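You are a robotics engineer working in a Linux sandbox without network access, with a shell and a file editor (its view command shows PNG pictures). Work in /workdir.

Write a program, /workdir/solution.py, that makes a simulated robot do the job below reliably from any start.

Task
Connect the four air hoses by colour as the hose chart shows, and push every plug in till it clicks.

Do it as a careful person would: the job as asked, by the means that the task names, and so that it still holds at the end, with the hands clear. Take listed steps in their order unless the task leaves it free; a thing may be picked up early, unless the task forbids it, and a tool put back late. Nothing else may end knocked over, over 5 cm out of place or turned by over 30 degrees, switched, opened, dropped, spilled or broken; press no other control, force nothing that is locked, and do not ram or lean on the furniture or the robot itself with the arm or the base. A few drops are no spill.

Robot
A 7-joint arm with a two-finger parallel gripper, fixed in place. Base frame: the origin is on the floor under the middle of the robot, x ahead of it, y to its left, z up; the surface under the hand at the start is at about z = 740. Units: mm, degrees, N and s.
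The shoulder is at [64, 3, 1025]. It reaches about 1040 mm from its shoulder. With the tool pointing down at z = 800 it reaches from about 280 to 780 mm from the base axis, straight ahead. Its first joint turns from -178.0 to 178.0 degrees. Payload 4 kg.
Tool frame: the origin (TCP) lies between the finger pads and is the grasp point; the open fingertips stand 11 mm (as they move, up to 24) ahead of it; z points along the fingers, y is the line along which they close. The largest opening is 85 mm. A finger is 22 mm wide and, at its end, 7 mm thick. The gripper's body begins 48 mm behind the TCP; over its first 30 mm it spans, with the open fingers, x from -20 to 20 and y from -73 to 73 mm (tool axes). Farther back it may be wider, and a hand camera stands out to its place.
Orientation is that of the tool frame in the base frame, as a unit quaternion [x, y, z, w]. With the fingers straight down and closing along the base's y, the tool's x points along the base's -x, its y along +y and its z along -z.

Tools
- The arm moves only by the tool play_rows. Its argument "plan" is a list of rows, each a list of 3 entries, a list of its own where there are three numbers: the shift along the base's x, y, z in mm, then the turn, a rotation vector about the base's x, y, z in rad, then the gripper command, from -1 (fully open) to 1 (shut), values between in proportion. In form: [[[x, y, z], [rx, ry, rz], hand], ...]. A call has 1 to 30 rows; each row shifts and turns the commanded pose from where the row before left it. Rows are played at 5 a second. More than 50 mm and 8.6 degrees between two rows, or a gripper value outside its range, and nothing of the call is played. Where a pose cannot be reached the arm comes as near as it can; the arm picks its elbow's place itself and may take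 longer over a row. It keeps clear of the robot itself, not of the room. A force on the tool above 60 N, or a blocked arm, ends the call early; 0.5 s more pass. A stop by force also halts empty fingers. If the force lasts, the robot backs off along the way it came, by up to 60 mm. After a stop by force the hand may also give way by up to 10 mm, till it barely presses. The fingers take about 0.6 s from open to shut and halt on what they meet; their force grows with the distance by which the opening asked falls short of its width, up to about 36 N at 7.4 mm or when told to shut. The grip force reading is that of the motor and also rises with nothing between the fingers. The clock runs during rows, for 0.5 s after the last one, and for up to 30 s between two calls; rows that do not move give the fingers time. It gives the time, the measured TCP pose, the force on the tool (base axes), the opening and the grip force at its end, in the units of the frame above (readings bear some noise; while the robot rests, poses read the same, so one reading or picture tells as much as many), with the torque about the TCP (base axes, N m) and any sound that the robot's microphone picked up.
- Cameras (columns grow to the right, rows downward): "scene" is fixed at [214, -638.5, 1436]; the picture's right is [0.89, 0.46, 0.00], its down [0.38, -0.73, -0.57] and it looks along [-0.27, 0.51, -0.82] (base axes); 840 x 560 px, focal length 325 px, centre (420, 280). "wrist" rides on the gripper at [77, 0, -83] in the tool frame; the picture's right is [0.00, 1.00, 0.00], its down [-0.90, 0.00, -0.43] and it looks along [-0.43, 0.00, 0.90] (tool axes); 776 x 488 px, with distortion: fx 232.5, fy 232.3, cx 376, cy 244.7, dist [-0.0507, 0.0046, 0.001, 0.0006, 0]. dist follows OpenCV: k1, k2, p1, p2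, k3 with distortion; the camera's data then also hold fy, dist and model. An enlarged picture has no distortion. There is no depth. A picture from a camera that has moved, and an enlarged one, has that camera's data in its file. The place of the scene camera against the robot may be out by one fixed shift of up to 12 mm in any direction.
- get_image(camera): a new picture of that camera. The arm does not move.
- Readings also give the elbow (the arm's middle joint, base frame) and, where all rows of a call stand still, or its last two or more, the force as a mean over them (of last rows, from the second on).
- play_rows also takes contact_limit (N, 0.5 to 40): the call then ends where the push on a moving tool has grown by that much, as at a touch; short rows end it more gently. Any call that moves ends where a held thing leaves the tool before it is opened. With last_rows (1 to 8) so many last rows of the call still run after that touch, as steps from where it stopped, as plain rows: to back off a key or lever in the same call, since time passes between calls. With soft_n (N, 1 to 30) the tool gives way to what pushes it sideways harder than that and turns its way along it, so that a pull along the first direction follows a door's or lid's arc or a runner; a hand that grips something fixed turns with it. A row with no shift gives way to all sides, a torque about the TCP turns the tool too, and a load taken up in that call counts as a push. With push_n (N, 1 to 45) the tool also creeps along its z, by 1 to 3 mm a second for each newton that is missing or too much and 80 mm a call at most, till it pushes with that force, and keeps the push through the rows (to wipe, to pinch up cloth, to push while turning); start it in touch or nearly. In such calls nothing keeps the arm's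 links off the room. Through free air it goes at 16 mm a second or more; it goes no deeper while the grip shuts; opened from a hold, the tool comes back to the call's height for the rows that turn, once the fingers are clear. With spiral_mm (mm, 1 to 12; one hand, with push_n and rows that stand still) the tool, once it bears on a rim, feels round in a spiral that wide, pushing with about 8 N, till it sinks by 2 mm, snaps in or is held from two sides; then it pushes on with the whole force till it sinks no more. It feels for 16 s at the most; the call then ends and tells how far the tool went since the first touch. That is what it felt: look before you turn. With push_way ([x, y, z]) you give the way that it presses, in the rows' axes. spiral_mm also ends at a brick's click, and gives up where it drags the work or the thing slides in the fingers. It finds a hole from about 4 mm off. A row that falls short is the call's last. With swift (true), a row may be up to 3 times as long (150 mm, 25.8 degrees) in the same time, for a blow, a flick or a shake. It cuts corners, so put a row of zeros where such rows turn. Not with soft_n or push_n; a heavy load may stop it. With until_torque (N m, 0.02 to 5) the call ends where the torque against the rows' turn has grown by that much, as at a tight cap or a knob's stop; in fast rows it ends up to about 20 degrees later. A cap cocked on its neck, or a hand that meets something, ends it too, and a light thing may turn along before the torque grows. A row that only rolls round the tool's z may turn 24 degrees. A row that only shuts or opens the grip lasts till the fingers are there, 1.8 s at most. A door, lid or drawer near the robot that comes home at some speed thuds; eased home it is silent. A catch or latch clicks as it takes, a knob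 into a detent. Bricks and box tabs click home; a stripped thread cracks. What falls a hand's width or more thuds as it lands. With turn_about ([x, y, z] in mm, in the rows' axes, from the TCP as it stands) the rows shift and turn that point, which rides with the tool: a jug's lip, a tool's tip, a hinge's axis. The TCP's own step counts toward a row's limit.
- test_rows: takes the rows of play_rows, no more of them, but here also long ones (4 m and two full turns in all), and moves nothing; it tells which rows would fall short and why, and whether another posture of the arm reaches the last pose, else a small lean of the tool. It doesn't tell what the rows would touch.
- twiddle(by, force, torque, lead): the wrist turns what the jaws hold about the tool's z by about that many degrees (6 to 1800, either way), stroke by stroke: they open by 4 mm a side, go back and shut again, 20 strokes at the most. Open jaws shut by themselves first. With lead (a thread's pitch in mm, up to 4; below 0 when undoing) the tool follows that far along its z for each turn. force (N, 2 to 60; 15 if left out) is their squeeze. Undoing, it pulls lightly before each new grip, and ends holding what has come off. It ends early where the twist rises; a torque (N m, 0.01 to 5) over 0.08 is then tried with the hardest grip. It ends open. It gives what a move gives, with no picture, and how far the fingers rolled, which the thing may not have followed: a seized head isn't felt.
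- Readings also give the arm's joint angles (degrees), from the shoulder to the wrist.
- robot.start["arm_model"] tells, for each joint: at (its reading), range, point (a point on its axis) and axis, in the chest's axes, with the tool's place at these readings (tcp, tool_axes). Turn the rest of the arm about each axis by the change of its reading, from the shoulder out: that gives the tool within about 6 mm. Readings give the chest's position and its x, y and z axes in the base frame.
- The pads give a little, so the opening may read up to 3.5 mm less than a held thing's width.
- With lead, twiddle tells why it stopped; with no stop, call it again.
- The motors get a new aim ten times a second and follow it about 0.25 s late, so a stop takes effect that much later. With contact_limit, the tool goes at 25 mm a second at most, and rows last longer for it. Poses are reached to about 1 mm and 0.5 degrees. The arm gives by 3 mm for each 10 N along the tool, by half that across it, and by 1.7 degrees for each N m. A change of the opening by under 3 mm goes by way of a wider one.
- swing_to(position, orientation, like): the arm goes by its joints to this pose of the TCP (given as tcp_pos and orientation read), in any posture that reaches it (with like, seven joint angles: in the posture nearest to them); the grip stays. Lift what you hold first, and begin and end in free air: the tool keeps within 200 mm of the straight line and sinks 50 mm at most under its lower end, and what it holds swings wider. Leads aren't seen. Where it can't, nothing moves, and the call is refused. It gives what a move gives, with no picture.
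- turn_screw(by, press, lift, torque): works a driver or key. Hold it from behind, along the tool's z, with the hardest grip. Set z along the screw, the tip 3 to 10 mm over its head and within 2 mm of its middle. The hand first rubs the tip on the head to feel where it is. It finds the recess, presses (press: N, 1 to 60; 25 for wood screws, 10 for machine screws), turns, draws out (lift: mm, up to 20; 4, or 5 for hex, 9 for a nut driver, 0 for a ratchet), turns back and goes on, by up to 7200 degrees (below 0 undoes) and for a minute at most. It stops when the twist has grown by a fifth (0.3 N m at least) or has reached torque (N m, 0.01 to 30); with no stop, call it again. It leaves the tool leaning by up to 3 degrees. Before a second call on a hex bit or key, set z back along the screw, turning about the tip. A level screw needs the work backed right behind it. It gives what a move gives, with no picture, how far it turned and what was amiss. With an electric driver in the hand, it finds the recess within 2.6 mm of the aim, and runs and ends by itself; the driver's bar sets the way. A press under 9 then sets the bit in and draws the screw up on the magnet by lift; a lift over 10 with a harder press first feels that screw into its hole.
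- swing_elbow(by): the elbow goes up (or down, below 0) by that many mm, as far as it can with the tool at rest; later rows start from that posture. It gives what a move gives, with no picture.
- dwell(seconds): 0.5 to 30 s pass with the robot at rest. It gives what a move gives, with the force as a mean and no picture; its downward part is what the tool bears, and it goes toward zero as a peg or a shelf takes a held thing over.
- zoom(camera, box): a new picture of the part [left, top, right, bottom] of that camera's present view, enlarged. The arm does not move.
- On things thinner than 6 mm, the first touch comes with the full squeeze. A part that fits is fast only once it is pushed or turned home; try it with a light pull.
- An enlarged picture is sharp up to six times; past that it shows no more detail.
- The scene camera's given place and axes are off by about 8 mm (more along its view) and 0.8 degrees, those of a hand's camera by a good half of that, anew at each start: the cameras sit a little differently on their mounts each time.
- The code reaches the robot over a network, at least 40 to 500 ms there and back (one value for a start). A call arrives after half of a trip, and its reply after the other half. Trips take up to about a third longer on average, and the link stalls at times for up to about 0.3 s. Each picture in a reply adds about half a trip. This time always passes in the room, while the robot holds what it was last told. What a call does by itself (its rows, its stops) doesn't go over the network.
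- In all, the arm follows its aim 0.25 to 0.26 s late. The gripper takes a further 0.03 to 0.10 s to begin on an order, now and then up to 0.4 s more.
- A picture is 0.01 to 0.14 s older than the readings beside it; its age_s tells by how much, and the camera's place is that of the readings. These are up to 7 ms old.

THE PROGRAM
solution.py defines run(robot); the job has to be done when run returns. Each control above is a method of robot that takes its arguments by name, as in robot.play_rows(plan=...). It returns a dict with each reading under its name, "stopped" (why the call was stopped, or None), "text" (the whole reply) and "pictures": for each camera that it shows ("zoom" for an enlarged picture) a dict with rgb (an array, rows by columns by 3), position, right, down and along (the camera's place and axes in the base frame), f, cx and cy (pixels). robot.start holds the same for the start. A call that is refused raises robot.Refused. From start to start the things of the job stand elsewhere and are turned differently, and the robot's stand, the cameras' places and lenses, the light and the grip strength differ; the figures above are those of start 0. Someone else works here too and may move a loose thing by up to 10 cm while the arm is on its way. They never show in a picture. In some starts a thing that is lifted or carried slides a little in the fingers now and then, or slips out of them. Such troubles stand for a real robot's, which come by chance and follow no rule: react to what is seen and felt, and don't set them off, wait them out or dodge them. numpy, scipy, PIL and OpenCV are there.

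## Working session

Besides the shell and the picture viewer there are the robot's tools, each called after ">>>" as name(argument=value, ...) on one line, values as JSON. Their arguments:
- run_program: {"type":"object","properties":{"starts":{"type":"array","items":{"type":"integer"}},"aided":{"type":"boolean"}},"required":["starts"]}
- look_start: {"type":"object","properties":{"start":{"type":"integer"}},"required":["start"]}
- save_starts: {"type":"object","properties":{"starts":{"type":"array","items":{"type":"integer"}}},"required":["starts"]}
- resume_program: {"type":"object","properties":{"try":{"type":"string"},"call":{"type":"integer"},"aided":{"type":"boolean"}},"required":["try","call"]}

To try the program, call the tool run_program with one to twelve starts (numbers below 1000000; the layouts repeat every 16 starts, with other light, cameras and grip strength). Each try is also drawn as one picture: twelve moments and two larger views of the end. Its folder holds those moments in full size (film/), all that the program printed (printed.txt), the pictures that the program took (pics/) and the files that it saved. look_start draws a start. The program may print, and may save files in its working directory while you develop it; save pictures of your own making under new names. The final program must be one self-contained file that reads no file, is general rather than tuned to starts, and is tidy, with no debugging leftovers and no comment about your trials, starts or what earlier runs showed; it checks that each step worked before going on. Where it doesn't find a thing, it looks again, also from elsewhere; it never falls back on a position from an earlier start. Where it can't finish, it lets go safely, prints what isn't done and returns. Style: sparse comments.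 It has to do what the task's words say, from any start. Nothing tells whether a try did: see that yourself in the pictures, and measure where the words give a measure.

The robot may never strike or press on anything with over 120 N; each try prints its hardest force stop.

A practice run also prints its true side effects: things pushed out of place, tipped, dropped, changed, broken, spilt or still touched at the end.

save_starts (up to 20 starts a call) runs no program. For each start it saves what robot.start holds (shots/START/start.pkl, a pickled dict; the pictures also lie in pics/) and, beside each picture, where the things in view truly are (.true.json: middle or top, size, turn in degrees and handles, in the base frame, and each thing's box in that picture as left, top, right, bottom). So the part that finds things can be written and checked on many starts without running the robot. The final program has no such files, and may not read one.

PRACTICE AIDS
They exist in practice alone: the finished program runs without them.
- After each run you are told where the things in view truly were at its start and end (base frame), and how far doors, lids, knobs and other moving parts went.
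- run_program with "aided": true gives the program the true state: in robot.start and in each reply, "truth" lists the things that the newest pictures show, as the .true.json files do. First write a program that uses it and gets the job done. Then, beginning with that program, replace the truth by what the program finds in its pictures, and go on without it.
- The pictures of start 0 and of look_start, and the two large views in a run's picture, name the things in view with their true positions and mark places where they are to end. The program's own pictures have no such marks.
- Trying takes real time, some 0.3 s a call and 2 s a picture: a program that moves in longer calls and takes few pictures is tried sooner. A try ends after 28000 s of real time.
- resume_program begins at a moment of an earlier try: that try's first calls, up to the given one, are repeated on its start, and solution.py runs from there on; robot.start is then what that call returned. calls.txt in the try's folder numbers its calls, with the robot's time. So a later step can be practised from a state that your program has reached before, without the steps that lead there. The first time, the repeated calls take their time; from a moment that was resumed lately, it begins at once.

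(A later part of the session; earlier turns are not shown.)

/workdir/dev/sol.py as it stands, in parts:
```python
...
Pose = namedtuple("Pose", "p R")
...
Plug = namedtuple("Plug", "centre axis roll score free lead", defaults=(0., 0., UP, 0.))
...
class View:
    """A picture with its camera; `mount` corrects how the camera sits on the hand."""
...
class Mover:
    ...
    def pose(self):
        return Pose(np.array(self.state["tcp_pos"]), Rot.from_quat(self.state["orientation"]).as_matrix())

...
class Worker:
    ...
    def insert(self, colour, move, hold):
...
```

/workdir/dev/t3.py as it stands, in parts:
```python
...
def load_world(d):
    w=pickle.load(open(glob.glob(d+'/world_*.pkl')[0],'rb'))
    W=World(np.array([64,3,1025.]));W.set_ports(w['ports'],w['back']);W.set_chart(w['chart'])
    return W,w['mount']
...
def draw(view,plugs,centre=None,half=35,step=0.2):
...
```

```bash
cd /workdir && python3 dev/brief.py runs/015_start8 runs/015_start10 runs/015_start15 | cut -c1-200
```

```text
== runs/015_start8
[76] PLAN red A cost 3.76 22/-1 from (-185,-228,7|-31|0.73) to (-35,-160,90|15) easy 121 top 100 OK[1 -2 3]
[111] PLAN red None cost 1.13 0/1 from (-126,-172,7|-122|0.71) to (-141,-180,17|-105) easy 0 top 30
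[138] PLAN green D cost 1.89 55/1 from (331,-221,7|164|0.70) to (210,-160,91|135) easy -74 top 100 OK[2 1 2]
[170] PLAN green None cost 1.23 0/1 from (320,-174,7|69|0.72) to (439,-180,17|-15) easy 0 top 30
[196] I blue (-63,-92,7|30|0.68) (-85,-53,7|30|0.59) 
[196] direct 12.22 least 0.0 shift 6.02
[196] PLAN blue None cost 6.02 -25/1 from (-63,-92,7|30|0.68) to (-141,-60,17|45) easy 0 top 120
[203] down [-0.4 0.63 4.85] LIMIT
[206] TROUBLE the fingers met something beside the plug
[218] I blue (-63,-92,7|33|0.62) (-85,-53,7|30|0.71) 
[218] TROUBLE no free place to look from
[230] I blue (-63,-91,7|33|0.61) (-85,-53,7|30|0.70) 
[230] TROUBLE no free place to look from
[290] PLAN black 4 cost 2.2 55/1 from (345,-82,7|158|0.63) to (180,90|175) easy -68 top 100 OK[4 1 1]
[323] PLAN black None cost 1.46 30/1 from (339,-25,7|45|0.65) to (399,20,17|15) easy 0 top 30
[351] PLAN red 2 cost 4.07 35/1 from (-140,-183,7|-120|0.70) to (60,91|-45) easy -181 top 100 OK[-1 -2 2]
[391] PLAN green 3 cost 4.51 55/1 from (438,-185,7|27|0.65) to (120,91|175) easy 93 top 100 OK[1 1 1]
[425] PLAN blue 1 cost 4.55 55/1 from (-85,-53,7|30|0.72) to (0,0,90|-165) easy -120 top 100 OK[1 1 0]
[462] I blue (-46,-82,7|-91|0.64) 
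[462] direct 8.75 least 0.0 shift 3.83
[462] PLAN blue None cost 3.83 0/-1 from (-46,-82,7|-91|0.64) to (-221,-100,17|-165) easy 0 top 30
[493] PLAN blue C cost 2.28 55/1 from (-217,-97,7|-150|0.71) to (150,-160,91|-135) easy 103 top 100 OK[0 -0 1]
[525] I black (401,20,7|36|0.65) 
[525] TROUBLE no free place to look from
[534] PLAN black B cost 2.86 55/1 from (401,19,7|35|0.66) to (25,-160,91|-45) easy -170 top 135
[553] pushed 14 [-1.07 0.28 -2.33] [-10.6 -2. 9.7] ['snap'] None 13.9
[554] pushed 20 [-1.47 0.38 -0.83] [-12.9 -1. 20.3] ['snap'] None 13.9
[560] pushed 14 [ 1.73 -0.82 0.27] [-0.3 -0.2 1.6] ['snap'] SANK 13.9
[561] pushed 20 [ 2.33 -0.72 0.67] [-4.5 1.3 18.4] ['snap'] None 13.9
[566] stopped LIMIT [ 0.2 2.4 -1.6] 13.9
[574] TROUBLE the black plug did not click into port B
[583] PLAN black B cost 5.35 35/1 from (394,17,11|32,-18|0.64) to (25,-160,91|-35) easy -166 top 175 OK[2 1 1]
[603] pushed 20 [1.86 0.01 1.52] [-5.8 0.5 19.2] ['snap'] None 14.4
[609] pushed 14 [-8.13 6.58 3.52] [-0.2 0.2 3.6] ['snap'] SANK 14.0
[616] stopped LIMIT [ 0.3 0.2 -0.3] 14.0
[621] TROUBLE the black plug did not click into port B
[630] I black (385,-4,7|-72|0.52) 
[630] shift 12.83 drag 2.77
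[630] direct None least 0.0 shift 2.77
[630] PLAN black None cost 2.77 25/1 lead 77.0 from (370,-9,27|29,-15) to (387,6,17|15) easy 0 top 70
[637] width 2.5 [ 0.4 0.9 -0.3]
[644] HEARD thud
[654] I black (333,-11,7|-65|0.56) 
[654] shift 9.4 drag 3.68
[654] direct None least 3.0 shift 3.68
[654] PLAN black None cost 3.68 0/1 lead 132.0 from (295,-66,7|38) to (373,-45,17|45) easy 0 top 180
[662] width 3.2 [-0.2 -0.1 0.4]
[665] stopped LIMIT [ 3.2 1.1 -2.8] 3.2
[671] TROUBLE the black end was held up on its way
[683] I black (305,-54,7|-7|0.59) 
[683] TROUBLE no free place to look from
[692] I black (305,-54,7|-6|0.59) 
[692] TROUBLE no free place to look from
== runs/015_start10
[48] PLAN red A cost 2.96 35/-1 from (-163,-140,7|9|0.71) to (-34,-160,90|-114) easy -99 top 100 OK[1 1 2]
[83] PLAN red None cost 1.52 0/1 from (-131,-182,7|-117|0.71) to (-261,-100,17|166) easy 0 top 30
[112] PLAN green D cost 4.12 55/1 from (228,-259,7|175|0.64) to (211,-159,91|146) easy -85 top 100 OK[-1 2 -0]
[146] I green (230,-211,7|-140|0.66) 
[153] shift None drag 7.59
[153] PLAN green None cost 7.59 25/-1 lead 92.0 from (295,-160,11|-150,-16) to (377,-163,17|-14) easy 0 top 70
[165] width 0.0 [ 0.6 1. -0.8]
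[168] TROUBLE the fingers did not close on the green end alone
[180] I blue (-124,12,7|-19|0.72) (-139,-31,7|-19|0.66) 
[180] direct None least 0.0 shift 1.98
[180] PLAN blue None cost 1.98 -25/-1 from (-124,12,7|-19|0.72) to (-141,-140,17|46) easy 0 top 30
[209] PLAN blue 1 cost 9.99 35/-1 from (-126,-47,7|22|0.66) to (0,0,91|-84) easy -112 top 100
[216] down [-0.14 -1.03 1.41] LIMIT
[226] pushed 14 [1.22 0.66 1.71] [ 1.3 -0.1 0.1] ['snap'] SANK 16.0
[241] I blue 
[254] I blue (-133,-111,7|-112|0.73) 
[254] TROUBLE no free place to look from
[263] PLAN black 4 cost 6.65 10/-1 from (290,-57,7|-165|0.64) to (180,1,90|-124) easy 0 top 100 OK[1 1 1]
[295] I black (245,5,10|-50,-10|0.52) 
[295] TROUBLE no free place to look from
[308] PLAN red 2 cost 3.27 55/1 from (-260,-101,7|-161|0.69) to (60,0,91|-24) easy -140 top 100 OK[0 -1 1]
[345] I green (220,-232,7|-124|0.70) 
[345] direct None least 0.59 shift 3.64
[345] PLAN green None cost 3.64 -25/1 from (220,-232,7|-124|0.70) to (439,-180,17|-14) easy 0 top 30
[375] I green (444,-181,7|-15|0.67) 
[375] direct 11.19 least 3.59 shift 1.36
[375] PLAN green None cost 1.36 0/1 from (444,-181,7|-15|0.67) to (479,-140,17|-14) easy 0 top 30
[402] PLAN green 3 cost 8.92 22/-1 from (478,-148,7|-8|0.70) to (120,1,90|-94) easy 128 top 100 OK[1 0 2]
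[439] I blue (-30,-93,7|-84|0.58) 
[439] TROUBLE no free place to look from
[448] I blue (-30,-93,7|-84|0.61) 
[448] TROUBLE no free place to look from
[484] I blue (-30,-93,9|-84,-1|0.60) 
[504] I black 
[522] I black 
[522] shift None drag None
[522] direct None least 0.0 shift None
[522] TROUBLE the black plug cannot be reached
[562] I black (247,6,7|-52|0.49) 
[602] I black (246,6,10|-52,-4|0.55) 
[630] I black (247,6,9|-51,-2|0.63) 
[681] shift None drag None
[681] direct None least 0.0 shift None
[681] TROUBLE the black plug cannot be reached
[718] I black (247,6,7|-54|0.47) 
== runs/015_start15
[46] PLAN red A cost 1.95 55/1 from (-122,-200,7|11|0.69) to (-34,-160,91|-45) easy -101 top 100 OK[-0 -0 1]
[76] PLAN red None cost 1.51 0/-1 from (-100,-238,7|-70|0.67) to (-261,-179,17|-165) easy 0 top 30
[105] PLAN green D cost 5.31 22/-1 from (259,-130,7|-144|0.70) to (211,-159,90|-45) easy 54 top 100 OK[2 4 1]
[140] I green 
[158] I green 
[158] shift None drag 7.89
[158] PLAN green None cost 7.89 25/1 lead 242.0 from (213,-50,50|64) to (316,-134,17|-15) easy 0 top 120
[165] width 2.4 [-1.1 -0.3 -0.1]
[185] I blue (-140,-64,7|-32|0.64) (-117,-25,7|-32|0.65) 
[185] direct 9.6 least 0.0 shift 4.02
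[185] PLAN blue None cost 4.02 0/-1 from (-117,-25,7|-32|0.65) to (-141,-179,17|15) easy 0 top 70
[215] PLAN blue 1 cost 8.57 45/1 from (-140,-181,7|-18|0.67) to (0,0,91|-35) easy 108 top 100 OK[-1 -1 1]
[247] I blue (-145,-66,7|16|0.59) 
[247] shift 9.68 drag 4.11
[247] PLAN blue None cost 4.11 25/-1 lead 47.0 from (-187,-72,7|-8,-41) to (-229,12,17|165) easy 0 top 30
[257] width 2.5 [-0.8 0.2 -0.1]
[260] stopped LIMIT [-1.5 -1.4 -1.7] 2.5
[261] stopped LIMIT [-1.9 -1.8 -0.4] 2.5
[269] TROUBLE the blue end was held up on its way
[281] PLAN black 4 cost 3.3 45/-1 from (266,65,7|100|0.61) to (180,1,90|175) easy -10 top 100 OK[1 -0 2]
[312] I black (315,60,7|35|0.66) 
[312] TROUBLE no free place to look from
[324] I red (-242,-174,7|-132|0.70) 
[324] direct 7.5 least 0.0 shift 1.74
[324] PLAN red None cost 1.74 30/1 from (-242,-174,7|-132|0.70) to (-301,-99,17|165) easy 0 top 30
[351] PLAN red 2 cost 3.12 55/1 from (-302,-100,7|168|0.69) to (60,0,91|-25) easy -108 top 135 OK[3 -2 0]
[387] I green (233,-207,7|-91|0.66) 
[387] direct None least 0.49 shift 4.42
[387] PLAN green None cost 4.42 -25/1 from (233,-207,7|-91|0.66) to (399,-179,17|-15) easy 0 top 30
[390] TROUBLE no free way for the arm
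[402] I green (233,-207,9|-91,2|0.59) 
[410] shift 7.38 drag 8.5
[410] direct None least 0.49 shift 7.38
[410] PLAN green None cost 7.38 -25/-1 from (233,-207,9|-91,2|0.59) to (399,-179,17|-15) easy 0 top 30
[413] TROUBLE no free way for the arm
[426] I green (233,-207,7|-91|0.59) 
[434] shift 13.36 drag 14.35
[434] direct None least 0.49 shift 13.36
[434] PLAN green None cost 13.36 -25/1 from (233,-207,7|-91|0.59) to (399,-179,17|-15) easy 0 top 30
[437] TROUBLE no free way for the arm
[450] I green (233,-208,7|-91|0.57) 
[458] shift 11.99 drag 8.82
[458] direct None least 0.49 shift 8.82
[458] PLAN green None cost 8.82 0/-1 lead 92.0 from (237,-118,12|-107) to (377,-162,17|-15) easy 0 top 70
[467] width 2.7 [-0.2 -0.3 0. ]
[468] stopped LIMIT [-1.3 0.9 -2.7] 2.7
[473] TROUBLE the green end was held up on its way
[485] I green (238,-206,9|-88,-1|0.54) 
[485] shift 15.6 drag 9.48
[485] direct None least 0.49 shift 9.48
[485] PLAN green None cost 9.48 0/-1 lead 212.0 from (292,-33,25|-157,-25) to (296,-140,17|-15) easy 0 top 120
[492] width 0.0 [-0.3 1.9 -0.1]
[495] TROUBLE the fingers did not close on the green end alone
[507] I green (237,-200,7|-85|0.58) 
[515] shift None drag 10.48
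[515] direct None least 0.49 shift 10.48
[515] PLAN green None cost 10.48 25/-1 lead 182.0 from (288,-47,8|-136,-15) to (316,-146,17|-15) easy 0 top 120
[524] width 2.0 [ 0.2 -0.5 -0.4]
[525] stopped LIMIT [-0.8 1.4 -2.3] 2.0
[526] stopped LIMIT [-1.7 2.7 -3.5] 2.0
[531] TROUBLE the green end was held up on its way
[545] I green (236,-198,7|-84|0.54) 
[545] shift None drag 9.9
[545] direct None least 0.49 shift 9.9
[545] PLAN green None cost 9.9 0/-1 lead 212.0 from (314,-45,16|176,-23) to (296,-140,17|-15) easy 0 top 120
[552] width 2.3 [ 0.1 -0.2 0.2]
[553] stopped LIMIT [-1. 2.4 -1.9] 2.3
[558] TROUBLE the green end was held up on its way
[570] I blue (-151,-72,7|-48|0.66) 
[570] direct 11.13 least 0.0 shift 2.64
[570] PLAN blue None cost 2.64 0/-1 from (-151,-72,7|-48|0.66) to (-261,-19,17|165) easy 0 top 30
[588] HEARD thud
[600] PLAN blue C cost 7.79 10/-1 from (-233,-31,7|-123|0.69) to (151,-159,91|-75) easy 77 top 100
[619] pushed 14 [-5.02 3.49 1.93] [-0.2 0.2 1.5] ['thud'] SANK 14.0
[620] pushed 20 [-5.05 3.63 2.73] [-1.6 0.8 18.3] ['thud'] None 14.0
[626] pushed 14 [-4.88 3.53 2.13] [-0.6 -0.8 0.2] ['thud'] SANK 14.0
[627] pushed 20 [-4.33 3.67 2.73] [-1.4 0.5 19.7] ['thud'] None 14.0
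[638] TROUBLE the blue plug did not click into port C
[650] I blue (-226,-31,7|-141|0.64) 
[650] direct 13.0 least 3.0 shift 2.81
[650] PLAN blue None cost 2.81 -25/1 from (-226,-31,7|-141|0.64) to (-261,-99,17|-165) easy 0 top 30
[677] PLAN blue C cost 12.72 22/1 from (-201,-76,7|-128|0.67) to (151,-159,91|-75) easy 82 top 100 OK[2 0 -1]
[714] PLAN black B cost 3.35 35/1 from (312,59,7|47|0.65) to (26,-160,91|-35) easy -181 top 100
[731] pushed 14 [-2.72 1.92 1.16] [-1. -0.2 8.1] ['snap'] None 15.1
[732] pushed 20 [-2.55 1.55 2.96] [-4. -0.1 19.8] ['snap'] None 15.1
```

```bash
cd /workdir && grep -E '^\[(5[3-9][0-9]|60[0-9]|61[0-9]|62[01])\]' runs/015_start8/log.txt | cut -c1-260; sed -n '548,566p' runs/015_start8/trace.txt | cut -c1-330; ls runs/015_start8 | tr '\n' ' ' | cut -c1-1500
```

```text
[534] inspect black (401,19,7|35,0|0.66) {'red': (566, 848), 'green': (61, 872), 'blue': (289, 852), 'black': (245, 748)}
[534] PLAN black B cost 2.86 lean 55 flip 1 lead 0.0 from (401,19,7|35,0|0.66) to (25,-160,91|-45,-0|0.00) easy -170 top 135
[539] near [ 0.   -0.4  -0.43] 0.37 0.63
[541] down [ 0.99 -1.67 -1.13] None
[542] width 16.0 [0.3 0.9 1. ]
[551] hover [ 0.47 -0.42 -0.17]
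[552] touch [ 0.23 -1.02 -7.13] [ 0.4 -0.2 -3.8]
[553] pushed 14 [-1.07  0.28 -2.33] [-10.6  -2.    9.7] ['snap'] None 13.9
[554] pushed 20 [-1.47  0.38 -0.83] [-12.9  -1.   20.3] ['snap'] None 13.9
[558] hover [ 0.37 -0.02  0.23]
[559] touch [-1.27 -0.72 -6.73] [ 1.3 -0.6 -1.6]
[560] pushed 14 [ 1.73 -0.82  0.27] [-0.3 -0.2  1.6] ['snap'] stopped in row 8: it sank and bears again, or is held from two sides; the commanded pose is now the measured one 13.9
[561] pushed 20 [ 2.33 -0.72  0.67] [-4.5  1.3 18.4] ['snap'] None 13.9
[566] stopped stopped in row 4: the force on the tool changed by as much as was asked; the commanded pose now lies on the row's line, as far along as the tool got [ 0.2  2.4 -1.6] 13.9
[574] TROUBLE the black plug did not click into port B
[583] inspect black (394,17,11|32,-18|0.64) {'red': (241, 852), 'green': (635, 892), 'blue': (79, 846), 'black': (469, 778)}
[583] PLAN black B cost 5.35 lean 35 flip 1 lead 0.0 from (394,17,11|32,-18|0.64) to (25,-160,91|-35,-0|0.00) easy -166 top 175
[588] near [-0.   -0.74 -0.77] 0.06 0.66
[590] down [ 0.51  0.94 -0.  ] None
[591] width 16.3 [ 0.7 -0.2  0.6]
[600] hover [ 0.06 -0.01  0.48]
[601] touch [ -0.33   0.95 -13.08] [0.7 0.9 0.1]
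[602] pushed 14 [1.67 1.1  0.62] [-0.3 -0.3  1.5] ['snap'] stopped in row 8: it sank and bears again, or is held from two sides; the commanded pose is now the measured one 14.4
[603] pushed 20 [1.86 0.01 1.52] [-5.8  0.5 19.2] ['snap'] None 14.4
[607] hover [ 0.26  0.59 -0.02]
[608] touch [ 0.06 -0.71 -4.48] [0.7 0.5 0.5]
[609] pushed 14 [-8.13  6.58  3.52] [-0.2  0.2  3.6] ['snap'] stopped in row 8: it sank and bears again, or is held from two sides; the commanded pose is now the measured one 14.0
[616] stopped stopped in row 2: the force on the tool changed by as much as was asked; the commanded pose now lies on the row's line, as far along as the tool got [ 0.3  0.2 -0.3] 14.0
[621] TROUBLE the black plug did not click into port B
548 1575 play_rows {'plan': 7, 'contact_limit': 4} 1349.0 [428.0, -311.2, 902.9] [-0.9, -0.9, 0.5] 16.0 [-71  26 -16 118 -55  28 -75] {}
549 1582 play_rows {'plan': 2, 'contact_limit': 4} 1352.1 [426.0, -308.8, 844.2] [-0.2, -0.5, 0.0] 16.0 [-78  36 -27 121 -66  15 -59] {}
550 1584 swing_to {} 1353.0 [429.1, -310.0, 842.4] [-0.8, -0.2, -0.9] 16.0 [-78  36 -27 121 -66  15 -59] {}
551 1585 zoom {'camera': 'wrist', 'box': [253, 215, 489, 364]} None None None None [] {'3.19 times; it has a': ''}
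552 1592 play_rows {'plan': 9, 'contact_limit': 4} 1355.8 [428.4, -310.6, 827.7] [0.4, -0.2, -3.8] 16.0 [-80  39 -29 121 -69  13 -54] {'stopped in row 9': 'the force on the tool changed by as much as was asked; the commanded p'}
553 1629 play_rows {'plan': 8, 'push_n': 14, 'push_way': [0, 0, -1], 'spiral_mm': 5} 1373.1 [429.7, -309.3, 822.9] [-10.6, -2.0, 9.7] 13.9 [-86  43 -40 123 -81   2 -42] {'mean force': '[-0.97, -0.17, 7.78]', 'the tool went since ': '[1.2, 1.1, -2.9]'}
554 1634 play_rows {'plan': 8, 'push_n': 20, 'push_way': [0, 0, -1]} 1375.4 [430.1, -309.2, 821.4] [-12.9, -1.0, 20.3] 13.9 [-90  46 -47 123 -80  -3 -42] {'mean force': '[-12.7, -1.67, 18.56]'}
555 1638 play_rows {'plan': 5, 'contact_limit': 15} 1377.1 [434.9, -307.4, 835.8] [-0.1, -0.5, 0.1] 13.9 [-78  38 -29 122 -77  12 -49] {}
556 1641 play_rows {'plan': 1, 'contact_limit': 4} 1378.1 [428.8, -309.4, 841.6] [-0.4, -0.6, 0.5] 13.9 [-75  36 -23 121 -69  17 -56] {}
557 1644 swing_to {} 1379.1 [429.0, -309.6, 842.8] [-0.2, 0.0, 0.8] 13.9 [-75  35 -23 121 -69  18 -57] {}
558 1645 zoom {'camera': 'wrist', 'box': [253, 215, 488, 363]} None None None None [] {'3.21 times; it has a': ''}
559 1651 play_rows {'plan': 10, 'contact_limit': 4} 1382.2 [429.9, -310.3, 827.3] [1.3, -0.6, -1.6] 13.9 [-79  39 -29 122 -76  13 -47] {'stopped in row 10': 'the force on the tool changed by as much as was asked; the commanded p'}
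560 1673 play_rows {'plan': 8, 'push_n': 14, 'push_way': [0, 0, -1], 'spiral_mm': 9} 1392.9 [426.9, -310.4, 820.3] [-0.3, -0.2, 1.6] 13.9 [ -87   44  -34  124 -100   13  -17] {'mean force': '[0.21, 0.04, 8.19]', 'the tool went since ': '[-3.0, -0.2, -4.6]', 'stopped in row 8': 'it sank and bears again, or is held from two sides;
561 1679 play_rows {'plan': 8, 'push_n': 20, 'push_way': [0, 0, -1]} 1395.1 [426.3, -310.3, 819.9] [-4.5, 1.3, 18.4] 13.9 [ -86   44  -33  125 -103   15  -14] {'mean force': '[-4.52, 1.09, 18.43]'}
562 1683 play_rows {'plan': 5, 'contact_limit': 15} 1396.9 [426.8, -310.6, 833.9] [-0.6, 0.9, 0.0] 13.9 [-89  43 -38 124 -92  11 -26] {}
563 1694 play_rows {'plan': 4, 'contact_limit': 4} 1401.9 [426.5, -308.7, 932.0] [-0.6, -0.4, 0.1] 13.9 [-68  22 -12 116 -50  33 -82] {}
564 1708 play_rows {'plan': 8, 'contact_limit': 4} 1407.5 [391.3, -427.6, 930.9] [-0.5, -0.5, -0.1] 13.9 [-54  36   4  79 -11  65 -93] {}
565 1719 play_rows {'plan': 8, 'contact_limit': 4} 1413.0 [355.0, -542.2, 933.6] [-0.5, 0.1, 0.0] 13.9 [-47  44  11  66  14  67 -81] {}
566 1726 play_rows {'plan': 8, 'contact_limit': 4} 1415.7 [342.4, -578.1, 928.4] [0.2, 2.4, -1.6] 13.9 [-44  44  14  71  21  57 -79] {'stopped in row 4': 'the force on the tool changed by as much as was asked; the commanded p'}
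calls.txt film film.png final_700.pkl hover_094.pkl hover_153.pkl hover_306.pkl hover_373.pkl hover_408.pkl hover_445.pkl hover_511.pkl hover_551.pkl hover_558.pkl hover_600.pkl hover_607.pkl inspect_076.pkl inspect_111.pkl inspect_138.pkl inspect_170.pkl inspect_196.pkl inspect_218.pkl inspect_230.pkl inspect_242.pkl inspect_254.pkl inspect_266.pkl inspect_278.pkl inspect_290.pkl inspect_323.pkl inspect_351.pkl inspect_391.pkl inspect_425.pkl inspect_462.pkl inspect_493.pkl inspect_525.pkl inspect_534.pkl inspect_583.pkl inspect_630.pkl inspect_654.pkl inspect_683.pkl inspect_692.pkl log.txt near_082.pkl near_116.pkl near_144.pkl near_174.pkl near_200.pkl near_296.pkl near_328.pkl near_357.pkl near_396.pkl near_433.pkl near_470.pkl near_499.pkl near_539.pkl near_588.pkl near_634.pkl near_659.pkl pics printed.txt snap_063.pkl snap_099.pkl snap_125.pkl snap_158.pkl snap_184.pkl snap_206.pkl snap_218.pkl snap_230.pkl snap_242.pkl snap_254.pkl snap_266.pkl snap_278.pkl snap_311.pkl snap_339.pkl snap_378.pkl snap_413.pkl snap_450.pkl snap_481.pkl snap_516.pkl snap_525.pkl snap_574.pkl snap_621.pkl snap_644.pkl snap_671.pkl snap_683.pkl solution.py start.pkl trace.txt truth006.pkl truth008.pkl truth009.pkl truth011.pkl truth012.pkl truth014.pkl truth015.pkl truth017.pkl truth018.pkl truth020.pkl truth022.pkl truth023.pkl truth025.pkl truth026.pkl truth028.pkl truth029.pkl truth031.pkl truth032.pkl truth034.pkl truth036.pkl truth040.pkl truth043.pkl truth044.pkl truth048.pkl truth0
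```

```bash
cd /workdir && cat dev/t3.py dev/t5.py dev/t6.py dev/top.py dev/tile.py dev/tz.py
```

```text
import os,sys,glob,pickle,time
os.environ['OFFLINE']='1'
sys.path.insert(0,'/workdir/dev')
import sol
from sol import *
def load_world(d):
    w=pickle.load(open(glob.glob(d+'/world_*.pkl')[0],'rb'))
    W=World(np.array([64,3,1025.]));W.set_ports(w['ports'],w['back']);W.set_chart(w['chart'])
    return W,w['mount']
if __name__=='__main__':
  for d in sys.argv[1:]:
    W,mount=load_world(d)
    for f in sorted(glob.glob(d+'/side_*.pkl')):
        o,P=pickle.load(open(f,'rb'))
        V={k:View(p,h,mount) for k,(p,h) in o.items()}
        for c in P:
            t=time.time();sp=plug_spots(V['wide'],c,W,c=='black');t=time.time()-t
            print(d[-8:],c,'spots',[(round(float(s.score),2),round(float(dist(P[c],s.centre).min()),1)) for s in sp[:6]],'%.1fs'%t)
            for s in sp[:4]:
                if dist(P[c],s.centre).min()>10: continue
                t=time.time()
                p0=Patch(V[c+'0'],s.centre,c);p1=Patch(V[c+'1'],s.centre,c)
                sol.VERBOSE=False
                a=fit_plug([p0],s._replace(centre=s.centre-UP*0.7))
                a2=fit_plug([p0],a._replace(axis=-a.axis),1,either_way=False)
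                b=fit_plug([p0,p1],a,1.,4.,3.,False)
                T=P[c][dist(P[c],s.centre).argmin()]
                print('   one',a.centre+a.axis-T,'%.1f r%.0f s%.2f/%.2f'%(bearing(a.axis),a.roll%60,a.score,a2.score),' two',b.centre+b.axis-T,'%.1f p%.1f r%.0f s%.2f'%(bearing(b.axis),np.degrees(b.axis[2]),b.roll%60,b.score),'%.1fs'%(time.time()-t))
def draw(view,plugs,centre=None,half=35,step=0.2):
    c=plugs[0].centre if centre is None else centre
    ax=frame(c-view.pos,view.axes[:,0]);rg=dist(c,view.pos)
    im=view.cut(grid(c,ax[:,0],-ax[:,1],half,half,step)).copy()
    def L(p):
        q=(p-view.pos)@ax;return tuple(((q[:2]*rg/q[2]+half)/step).round().astype(int).tolist())
    for p,col in zip(plugs,[(255,255,0),(255,0,255),(0,255,255)]):
        s=unit(np.cross(p.axis,p.free));u=np.cross(s,p.axis)
        C=[np.cos(np.radians(p.roll+60*k))*s+np.sin(np.radians(p.roll+60*k))*u for k in range(7)]
        si=unit(view.pos-p.centre)
        for k in range(6):
            if (C[k]+C[k+1])@si>0:
                q=[p.centre+e*p.axis*12+8.08*C[j] for e,j in ((-1,k),(1,k),(1,k+1),(-1,k+1))]
                cv2.polylines(im,[np.array([L(x) for x in q])],True,col,1)
        cv2.circle(im,L(p.centre+24*p.axis),3,col,-1)
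    return im
COL={'red':(255,0,0),'green':(0,200,0),'blue':(0,80,255),'black':(255,0,255)}
def load_inspect(f):
    W,mount=load_world(os.path.dirname(f));d=pickle.load(open(f,'rb'))
    W.seated=d['seated']
    return W,d,[View(p,h,mount) for p,h in d['views']],[(Plug(*s),[View(p,h,mount) for p,h in z]) for s,z in d['close']]
def show_cloud(W,views,traces,size=(776,488)):
    pts=grid(flat(W.middle)+UP*(W.table+8),W.right,W.back,465,292,1.2)
    top=views[0].cut(pts)[:488,:776].copy()//2+100
    side=np.full((200,776,3),230,np.uint8);side[190]=0;side[190-int(57/1.2)]=160
    for c,P in traces.items():
        u=(P-W.middle)@W.right;v=(P-W.middle)@W.back;z=P[:,2]-W.table
        for a,b,h in zip(u,v,z):
            cv2.circle(top,(int((a+465)/1.2),int((292-b)/1.2)),1,COL[c],-1);cv2.circle(side,(int((a+465)/1.2),int(190-h/1.7)),1,COL[c],-1)
    return np.vstack([top,side])
class Dummy:
    class Refused(Exception): pass
def offline(f):
    d=os.path.dirname(f);r=Dummy();r.start=pickle.load(open(d+'/start.pkl','rb'))
    w=Worker(r);o=pickle.load(open(glob.glob(d+'/world_*.pkl')[0],'rb'))
    W=w.world;W.set_ports(o['ports'],o['back']);W.set_chart(o['chart']);w.links=o['links'];w.mover.mount=o['mount']
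    _,i,views,close=load_inspect(f);W.seated=i['seated']
    W.traces={c:trace_hose(views,c,W) for c in COLOURS}
    w.mover.state=dict(r.start);w.mover.state['joint angles']=i['joints'];w.mover.state['width']=28
    plugs=[fit_plug(z,s,i['colour'],W) for s,z in close]
    return w,i['colour'],[p for p in plugs if p.score>0.5]
import sys; sys.path.insert(0,'/workdir/dev')
from t3 import *
for f in sys.argv[1:]:
    t=time.time();w,c,plugs=offline(f);t1=time.time()
    print(f,c,[tell(w.world,p) for p in plugs],list(w.world.seated),'%.1fs'%(t1-t))
    plugs=plugs[:len(w.free_ports(c))]
    w.last_seen[c]=plugs[0].centre if plugs else w.world.middle
    w.find=lambda c:plugs;w.trace_more=lambda p:0
    def perform(colour,move):
        note("PLAN", colour, move.port, "cost", move.cost, "lean", round(np.degrees(np.arcsin(move.hold.R[2, 2]))), "flip", int(np.sign(move.hold.R[0, 2])), "lead", move.plug.lead, "from", tell(w.world, move.plug), "to", tell(w.world, Plug(move.end.p + move.end.R @ move.hold.p, (move.end.R @ move.hold.R)[:, 0 if move.port else 2])), "easy", round(move.easy), "top", round(max(q.p[2] for q in move.way.poses) - w.world.middle[2]))
    w.perform=perform;sol.snapshot=lambda w:0
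    try: w.advance(c)
    except Trouble as e: print('T',e)
    print('   %.1fs'%(time.time()-t1))
import sys; sys.path.insert(0,'/workdir/dev')
from t3 import *
ims=[]
for f in sys.argv[1:]:
    w,c,plugs=offline(f);W=w.world
    _,d,views,close=load_inspect(f)
    plugs=plugs[:len(w.free_ports(c))]
    P=W.traces[c]
    lines=[hose_line(P,p.centre+FERRULE_END*p.axis) for p in plugs]
    lp=w.loose_part(c)
    print(f,c,len(P),[len(l) for l in lines],len(lp),lp[0]-W.ports['1'] if len(lp) else 0)
    for l in lines or [lp[6:]]:
        for h in hose_holds(l,P,W):
            pk=w.planner.picks(c,h,Planner.HOSE_GRIPS)
            print('  ',h.lead,tell(W,h),'%.0f'%dist(h.centre,W.anchor(c)) if W.anchor(c) is not None else '',{g[:2]:round(float(v[0]),1) for g,v in pk.items()})
    im=show_cloud(W,views,W.traces)
    for l in lines+[lp]:
        for p in l[::2]:
            cv2.circle(im,(int(((p-W.middle)@W.right+465)/1.2),int((292-(p-W.middle)@W.back)/1.2)),1,(255,255,0),-1)
    ims.append(im[100:])
cv2.imwrite('/workdir/dev/t.png',np.hstack(ims)[...,::-1])
import sys; sys.path.insert(0,'/workdir/dev')
from t3 import *
# top.py cols files... : first view of each inspect, rectified
cols=int(sys.argv[1]);ims=[]
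for f in sys.argv[2:]:
    W,d,views,close=load_inspect(f)
    u=(d['place']-W.middle)@W.right
    c=flat(W.middle)+UP*(W.table+8)+W.right*np.clip(u*0.5,-140,140)
    im=views[0].cut(grid(c,W.right,W.back,320,215,1.22))[:350,:524].copy()
    cv2.putText(im,f.split('/')[-2][4:]+' '+f[-7:-4],(3,14),0,0.5,(255,0,255),1)
    ims.append(im)
while len(ims)%cols:ims.append(np.zeros_like(ims[0]))
cv2.imwrite('/workdir/dev/t.png',np.vstack([np.hstack(ims[i:i+cols]) for i in range(0,len(ims),cols)])[...,::-1])
import sys,cv2,numpy as np
# tile.py cols width files...
cols,w=int(sys.argv[1]),int(sys.argv[2]);ims=[]
for f in sys.argv[3:]:
    im=cv2.imread(f);im=cv2.resize(im,(w,int(w*im.shape[0]/im.shape[1])),interpolation=cv2.INTER_AREA)
    cv2.putText(im,f.split('/')[-1][:-4],(4,16),0,0.55,(255,0,255),2);ims.append(im)
h=max(i.shape[0] for i in ims);ims=[np.pad(i,((0,h-i.shape[0]),(0,0),(0,0))) for i in ims]
while len(ims)%cols:ims.append(np.zeros_like(ims[0]))
cv2.imwrite('/workdir/dev/t.png',np.vstack([np.hstack(ims[i:i+cols]) for i in range(0,len(ims),cols)]))
import sys,glob,pickle,numpy as np
sys.path.insert(0,'/workdir/dev')
from t3 import *
for d in sys.argv[1:]:
    W,_=load_world(d);hist={n:[] for n in W.ports}
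    for f in sorted(glob.glob(d+'/truth*.pkl')):
        t=pickle.load(open(f,'rb'))
        t=t if isinstance(t,list) else t['things']
        for x in t:
            if 'plug' in x['name']:
                for n,p in W.ports.items():
                    if dist(flat(p),flat(x['centre']))<6 and x['centre'][2]<815:
                        e=(x['name'][:3],x['centre'][2],x.get('tilt'),x.get('yaw'))
                        if not hist[n] or hist[n][-1][1]!=e: hist[n].append((f[-7:-4],e))
    print(d)
    for n in hist: print(' ',n,' '.join('%s:%s/%g/%s/%s'%(c,*e) for c,e in hist[n][:9]))
```

```bash
cd /workdir && cat > dev/hov.py <<'EOF'
import sys; sys.path.insert(0,'/workdir/dev')
from t3 import *
# hov.py cols hover_pkls : hover pictures with the expected plug and port drawn
cols=int(sys.argv[1]);ims=[]
for f in sys.argv[2:]:
    W,mount=load_world(os.path.dirname(f));d=pickle.load(open(f,'rb'))
    v=View(*d['view'],mount);pose=Pose(*d['pose']);hold=Pose(*d['hold'])
    c=pose.p+pose.R@hold.p;ax=pose.R@hold.R
    p=Plug(c,ax[:,2],0.,0.,ax[:,0])
    im=draw(v,[p],c+12*ax[:,2],38,0.2)
    cv2.putText(im,f.split('/')[-2][4:]+' '+f[-7:-4]+' '+d['name']+' w%.1f'%d['width'],(3,14),0,0.5,(255,0,255),1)
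    ims.append(im)
while len(ims)%cols:ims.append(np.zeros_like(ims[0]))
cv2.imwrite('/workdir/dev/t.png',np.vstack([np.hstack(ims[i:i+cols]) for i in range(0,len(ims),cols)])[...,::-1])
EOF
python3 dev/hov.py 4 runs/015_start8/hover_{551,558,600,607}.pkl $(ls runs/015_start15/hover_* | tail -4); grep -E '^\[(6[012][0-9]|7[23][0-9])\]' runs/015_start15/log.txt | cut -c1-160; sed -n '729,733p' runs/015_start15/trace.txt | cut -c1-330
```

```text
[600] inspect blue (-233,-31,7|-123,0|0.69) (-57,29,105|-3,25|0.16) {'red': (411, 855), 'green': (603, 841), 'blue': (534, 869), 'black': (660, 855)}
[600] PLAN blue C cost 7.79 lean 10 flip -1 lead 0.0 from (-233,-31,7|-123,0|0.69) to (151,-159,91|-75,0|0.00) easy 77 top 100
[604] near [ 0.   -0.52 -0.72] 0.23 0.72
[608] down [-0.7   0.26 -0.88] None
[609] width 16.0 [0.8 0.  0.3]
[617] hover [-0.21  0.42 -0.53]
[618] touch [ -0.16   0.11 -11.07] [ 0.4 -0.7  0.3]
[619] pushed 14 [-5.02  3.49  1.93] [-0.2  0.2  1.5] ['thud'] stopped in row 8: it sank and bears again, or is held from two sides; the commanded pose is now th
[620] pushed 20 [-5.05  3.63  2.73] [-1.6  0.8 18.3] ['thud'] None 14.0
[624] hover [0.59 0.42 0.07]
[625] touch [  0.53   0.29 -10.87] [ 0.3 -0.1  0.4]
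[626] pushed 14 [-4.88  3.53  2.13] [-0.6 -0.8  0.2] ['thud'] stopped in row 8: it sank and bears again, or is held from two sides; the commanded pose is now th
[627] pushed 20 [-4.33  3.67  2.73] [-1.4  0.5 19.7] ['thud'] None 14.0
[720] down [-0.23  0.53 -0.11] None
[721] width 16.2 [-0.6  0.2 -0.4]
[729] hover [ 0.44 -0.53 -0.46]
[730] touch [-0.47  0.09 -6.84] [ 1.8 -0.9 -0.9]
[731] pushed 14 [-2.72  1.92  1.16] [-1.  -0.2  8.1] ['snap'] None 15.1
[732] pushed 20 [-2.55  1.55  2.96] [-4.  -0.1 19.8] ['snap'] None 15.1
[732] SEATED B
729 2457 zoom {'camera': 'wrist', 'box': [245, 193, 495, 350]} None None None None [] {'3.03 times; it has a': ''}
730 2463 play_rows {'plan': 9, 'contact_limit': 4} 1956.1 [388.5, -349.9, 829.5] [1.8, -0.9, -0.9] 16.2 [-84  48  -7 115 -76  52 -22] {'stopped in row 9': 'the force on the tool changed by as much as was asked; the commanded p'}
731 2497 play_rows {'plan': 8, 'push_n': 14, 'push_way': [0, 0, -1], 'spiral_mm': 5} 1973.3 [390.4, -347.7, 821.5] [-1.0, -0.2, 8.1] 15.1 [-84  49  -7 117 -82  51 -17] {'mean force': '[0.79, 0.21, 7.36]', 'the tool went since ': '[1.9, 2.0, -5.4]'}
732 2501 play_rows {'plan': 8, 'push_n': 20, 'push_way': [0, 0, -1]} 1975.6 [390.3, -348.1, 819.7] [-4.0, -0.1, 19.8] 15.1 [-84  50  -7 117 -82  51 -16] {'mean force': '[-3.55, 0.28, 17.62]', 'heard': 'snap'}
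733 2503 play_rows {'plan': 2} 1977.3 [390.2, -348.1, 819.7] [1.0, 0.0, -0.6] 25.4 [-84  50  -7 117 -82  51 -16] {'mean force': '[0.11, -0.23, 0.09]'}
```

View /workdir/dev/t.png

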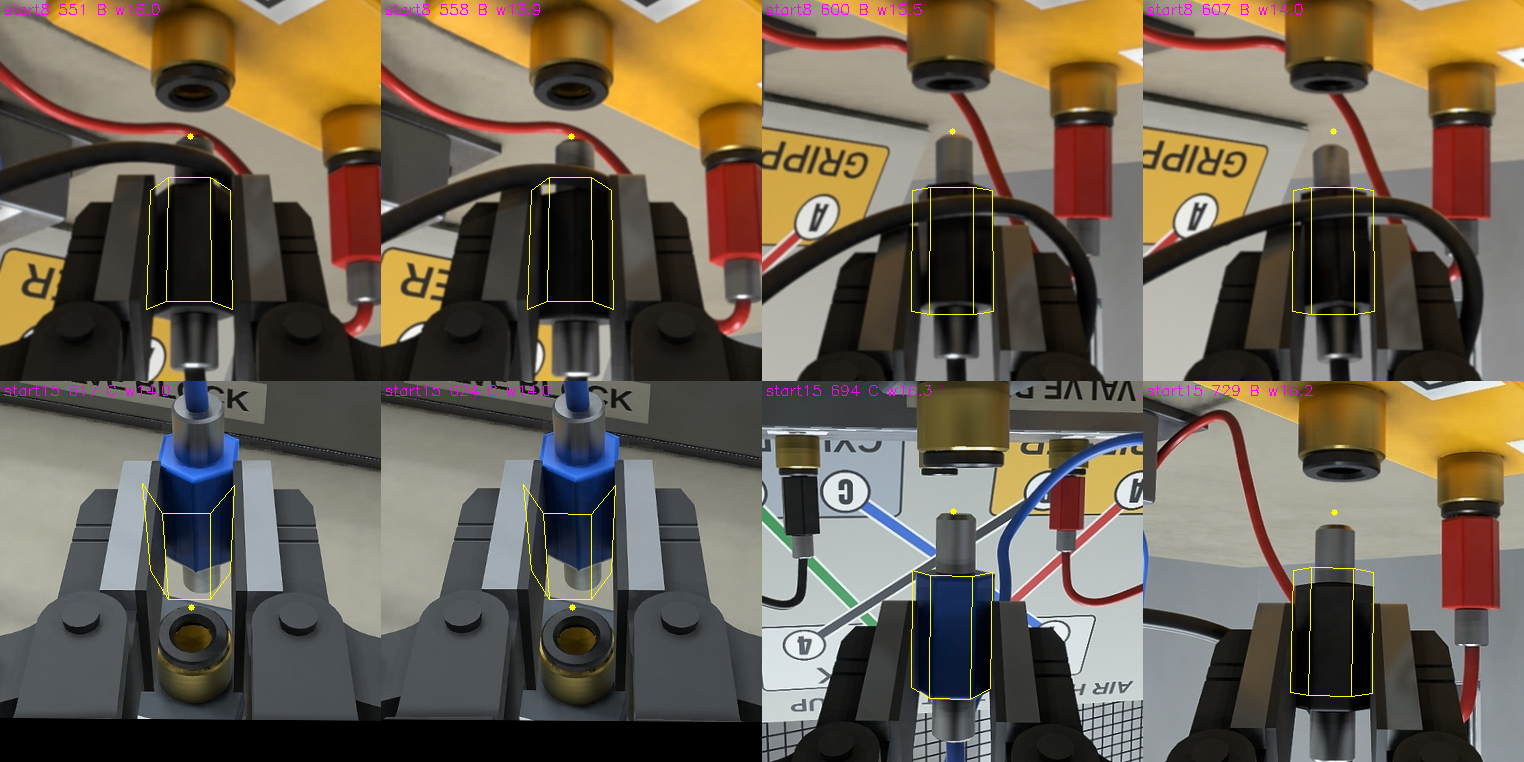

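```bash
cd /workdir && python3 dev/top.py 3 runs/015_start5/inspect_{405,457,612,706,732}.pkl runs/015_start10/inspect_630.pkl runs/015_start15/inspect_402.pkl runs/015_start8/inspect_{534,683}.pkl; python3 dev/tz.py runs/015_start8 | cut -c1-260
```

```text
runs/015_start8
  1 452:blu/807/1/61.0 558:blu/807/1/62.0
  2 381:red/808/1/-74.0
  3 415:gre/807/1/159.0 576:gre/807/3/159.0 600:gre/807/2/159.0
  4 313:bla/807/1/-140.0 623:bla/807/0/-140.0 673:bla/808/1/-139.0
  A 101:red/807/1/-115.0 208:red/807/3/-115.0 373:red/807/2/-115.0 518:red/807/1/-115.0
  B 
  C 518:blu/808/0/32.0
  D 160:gre/807/1/179.0 576:gre/808/3/180.0 600:gre/808/1/180.0
```

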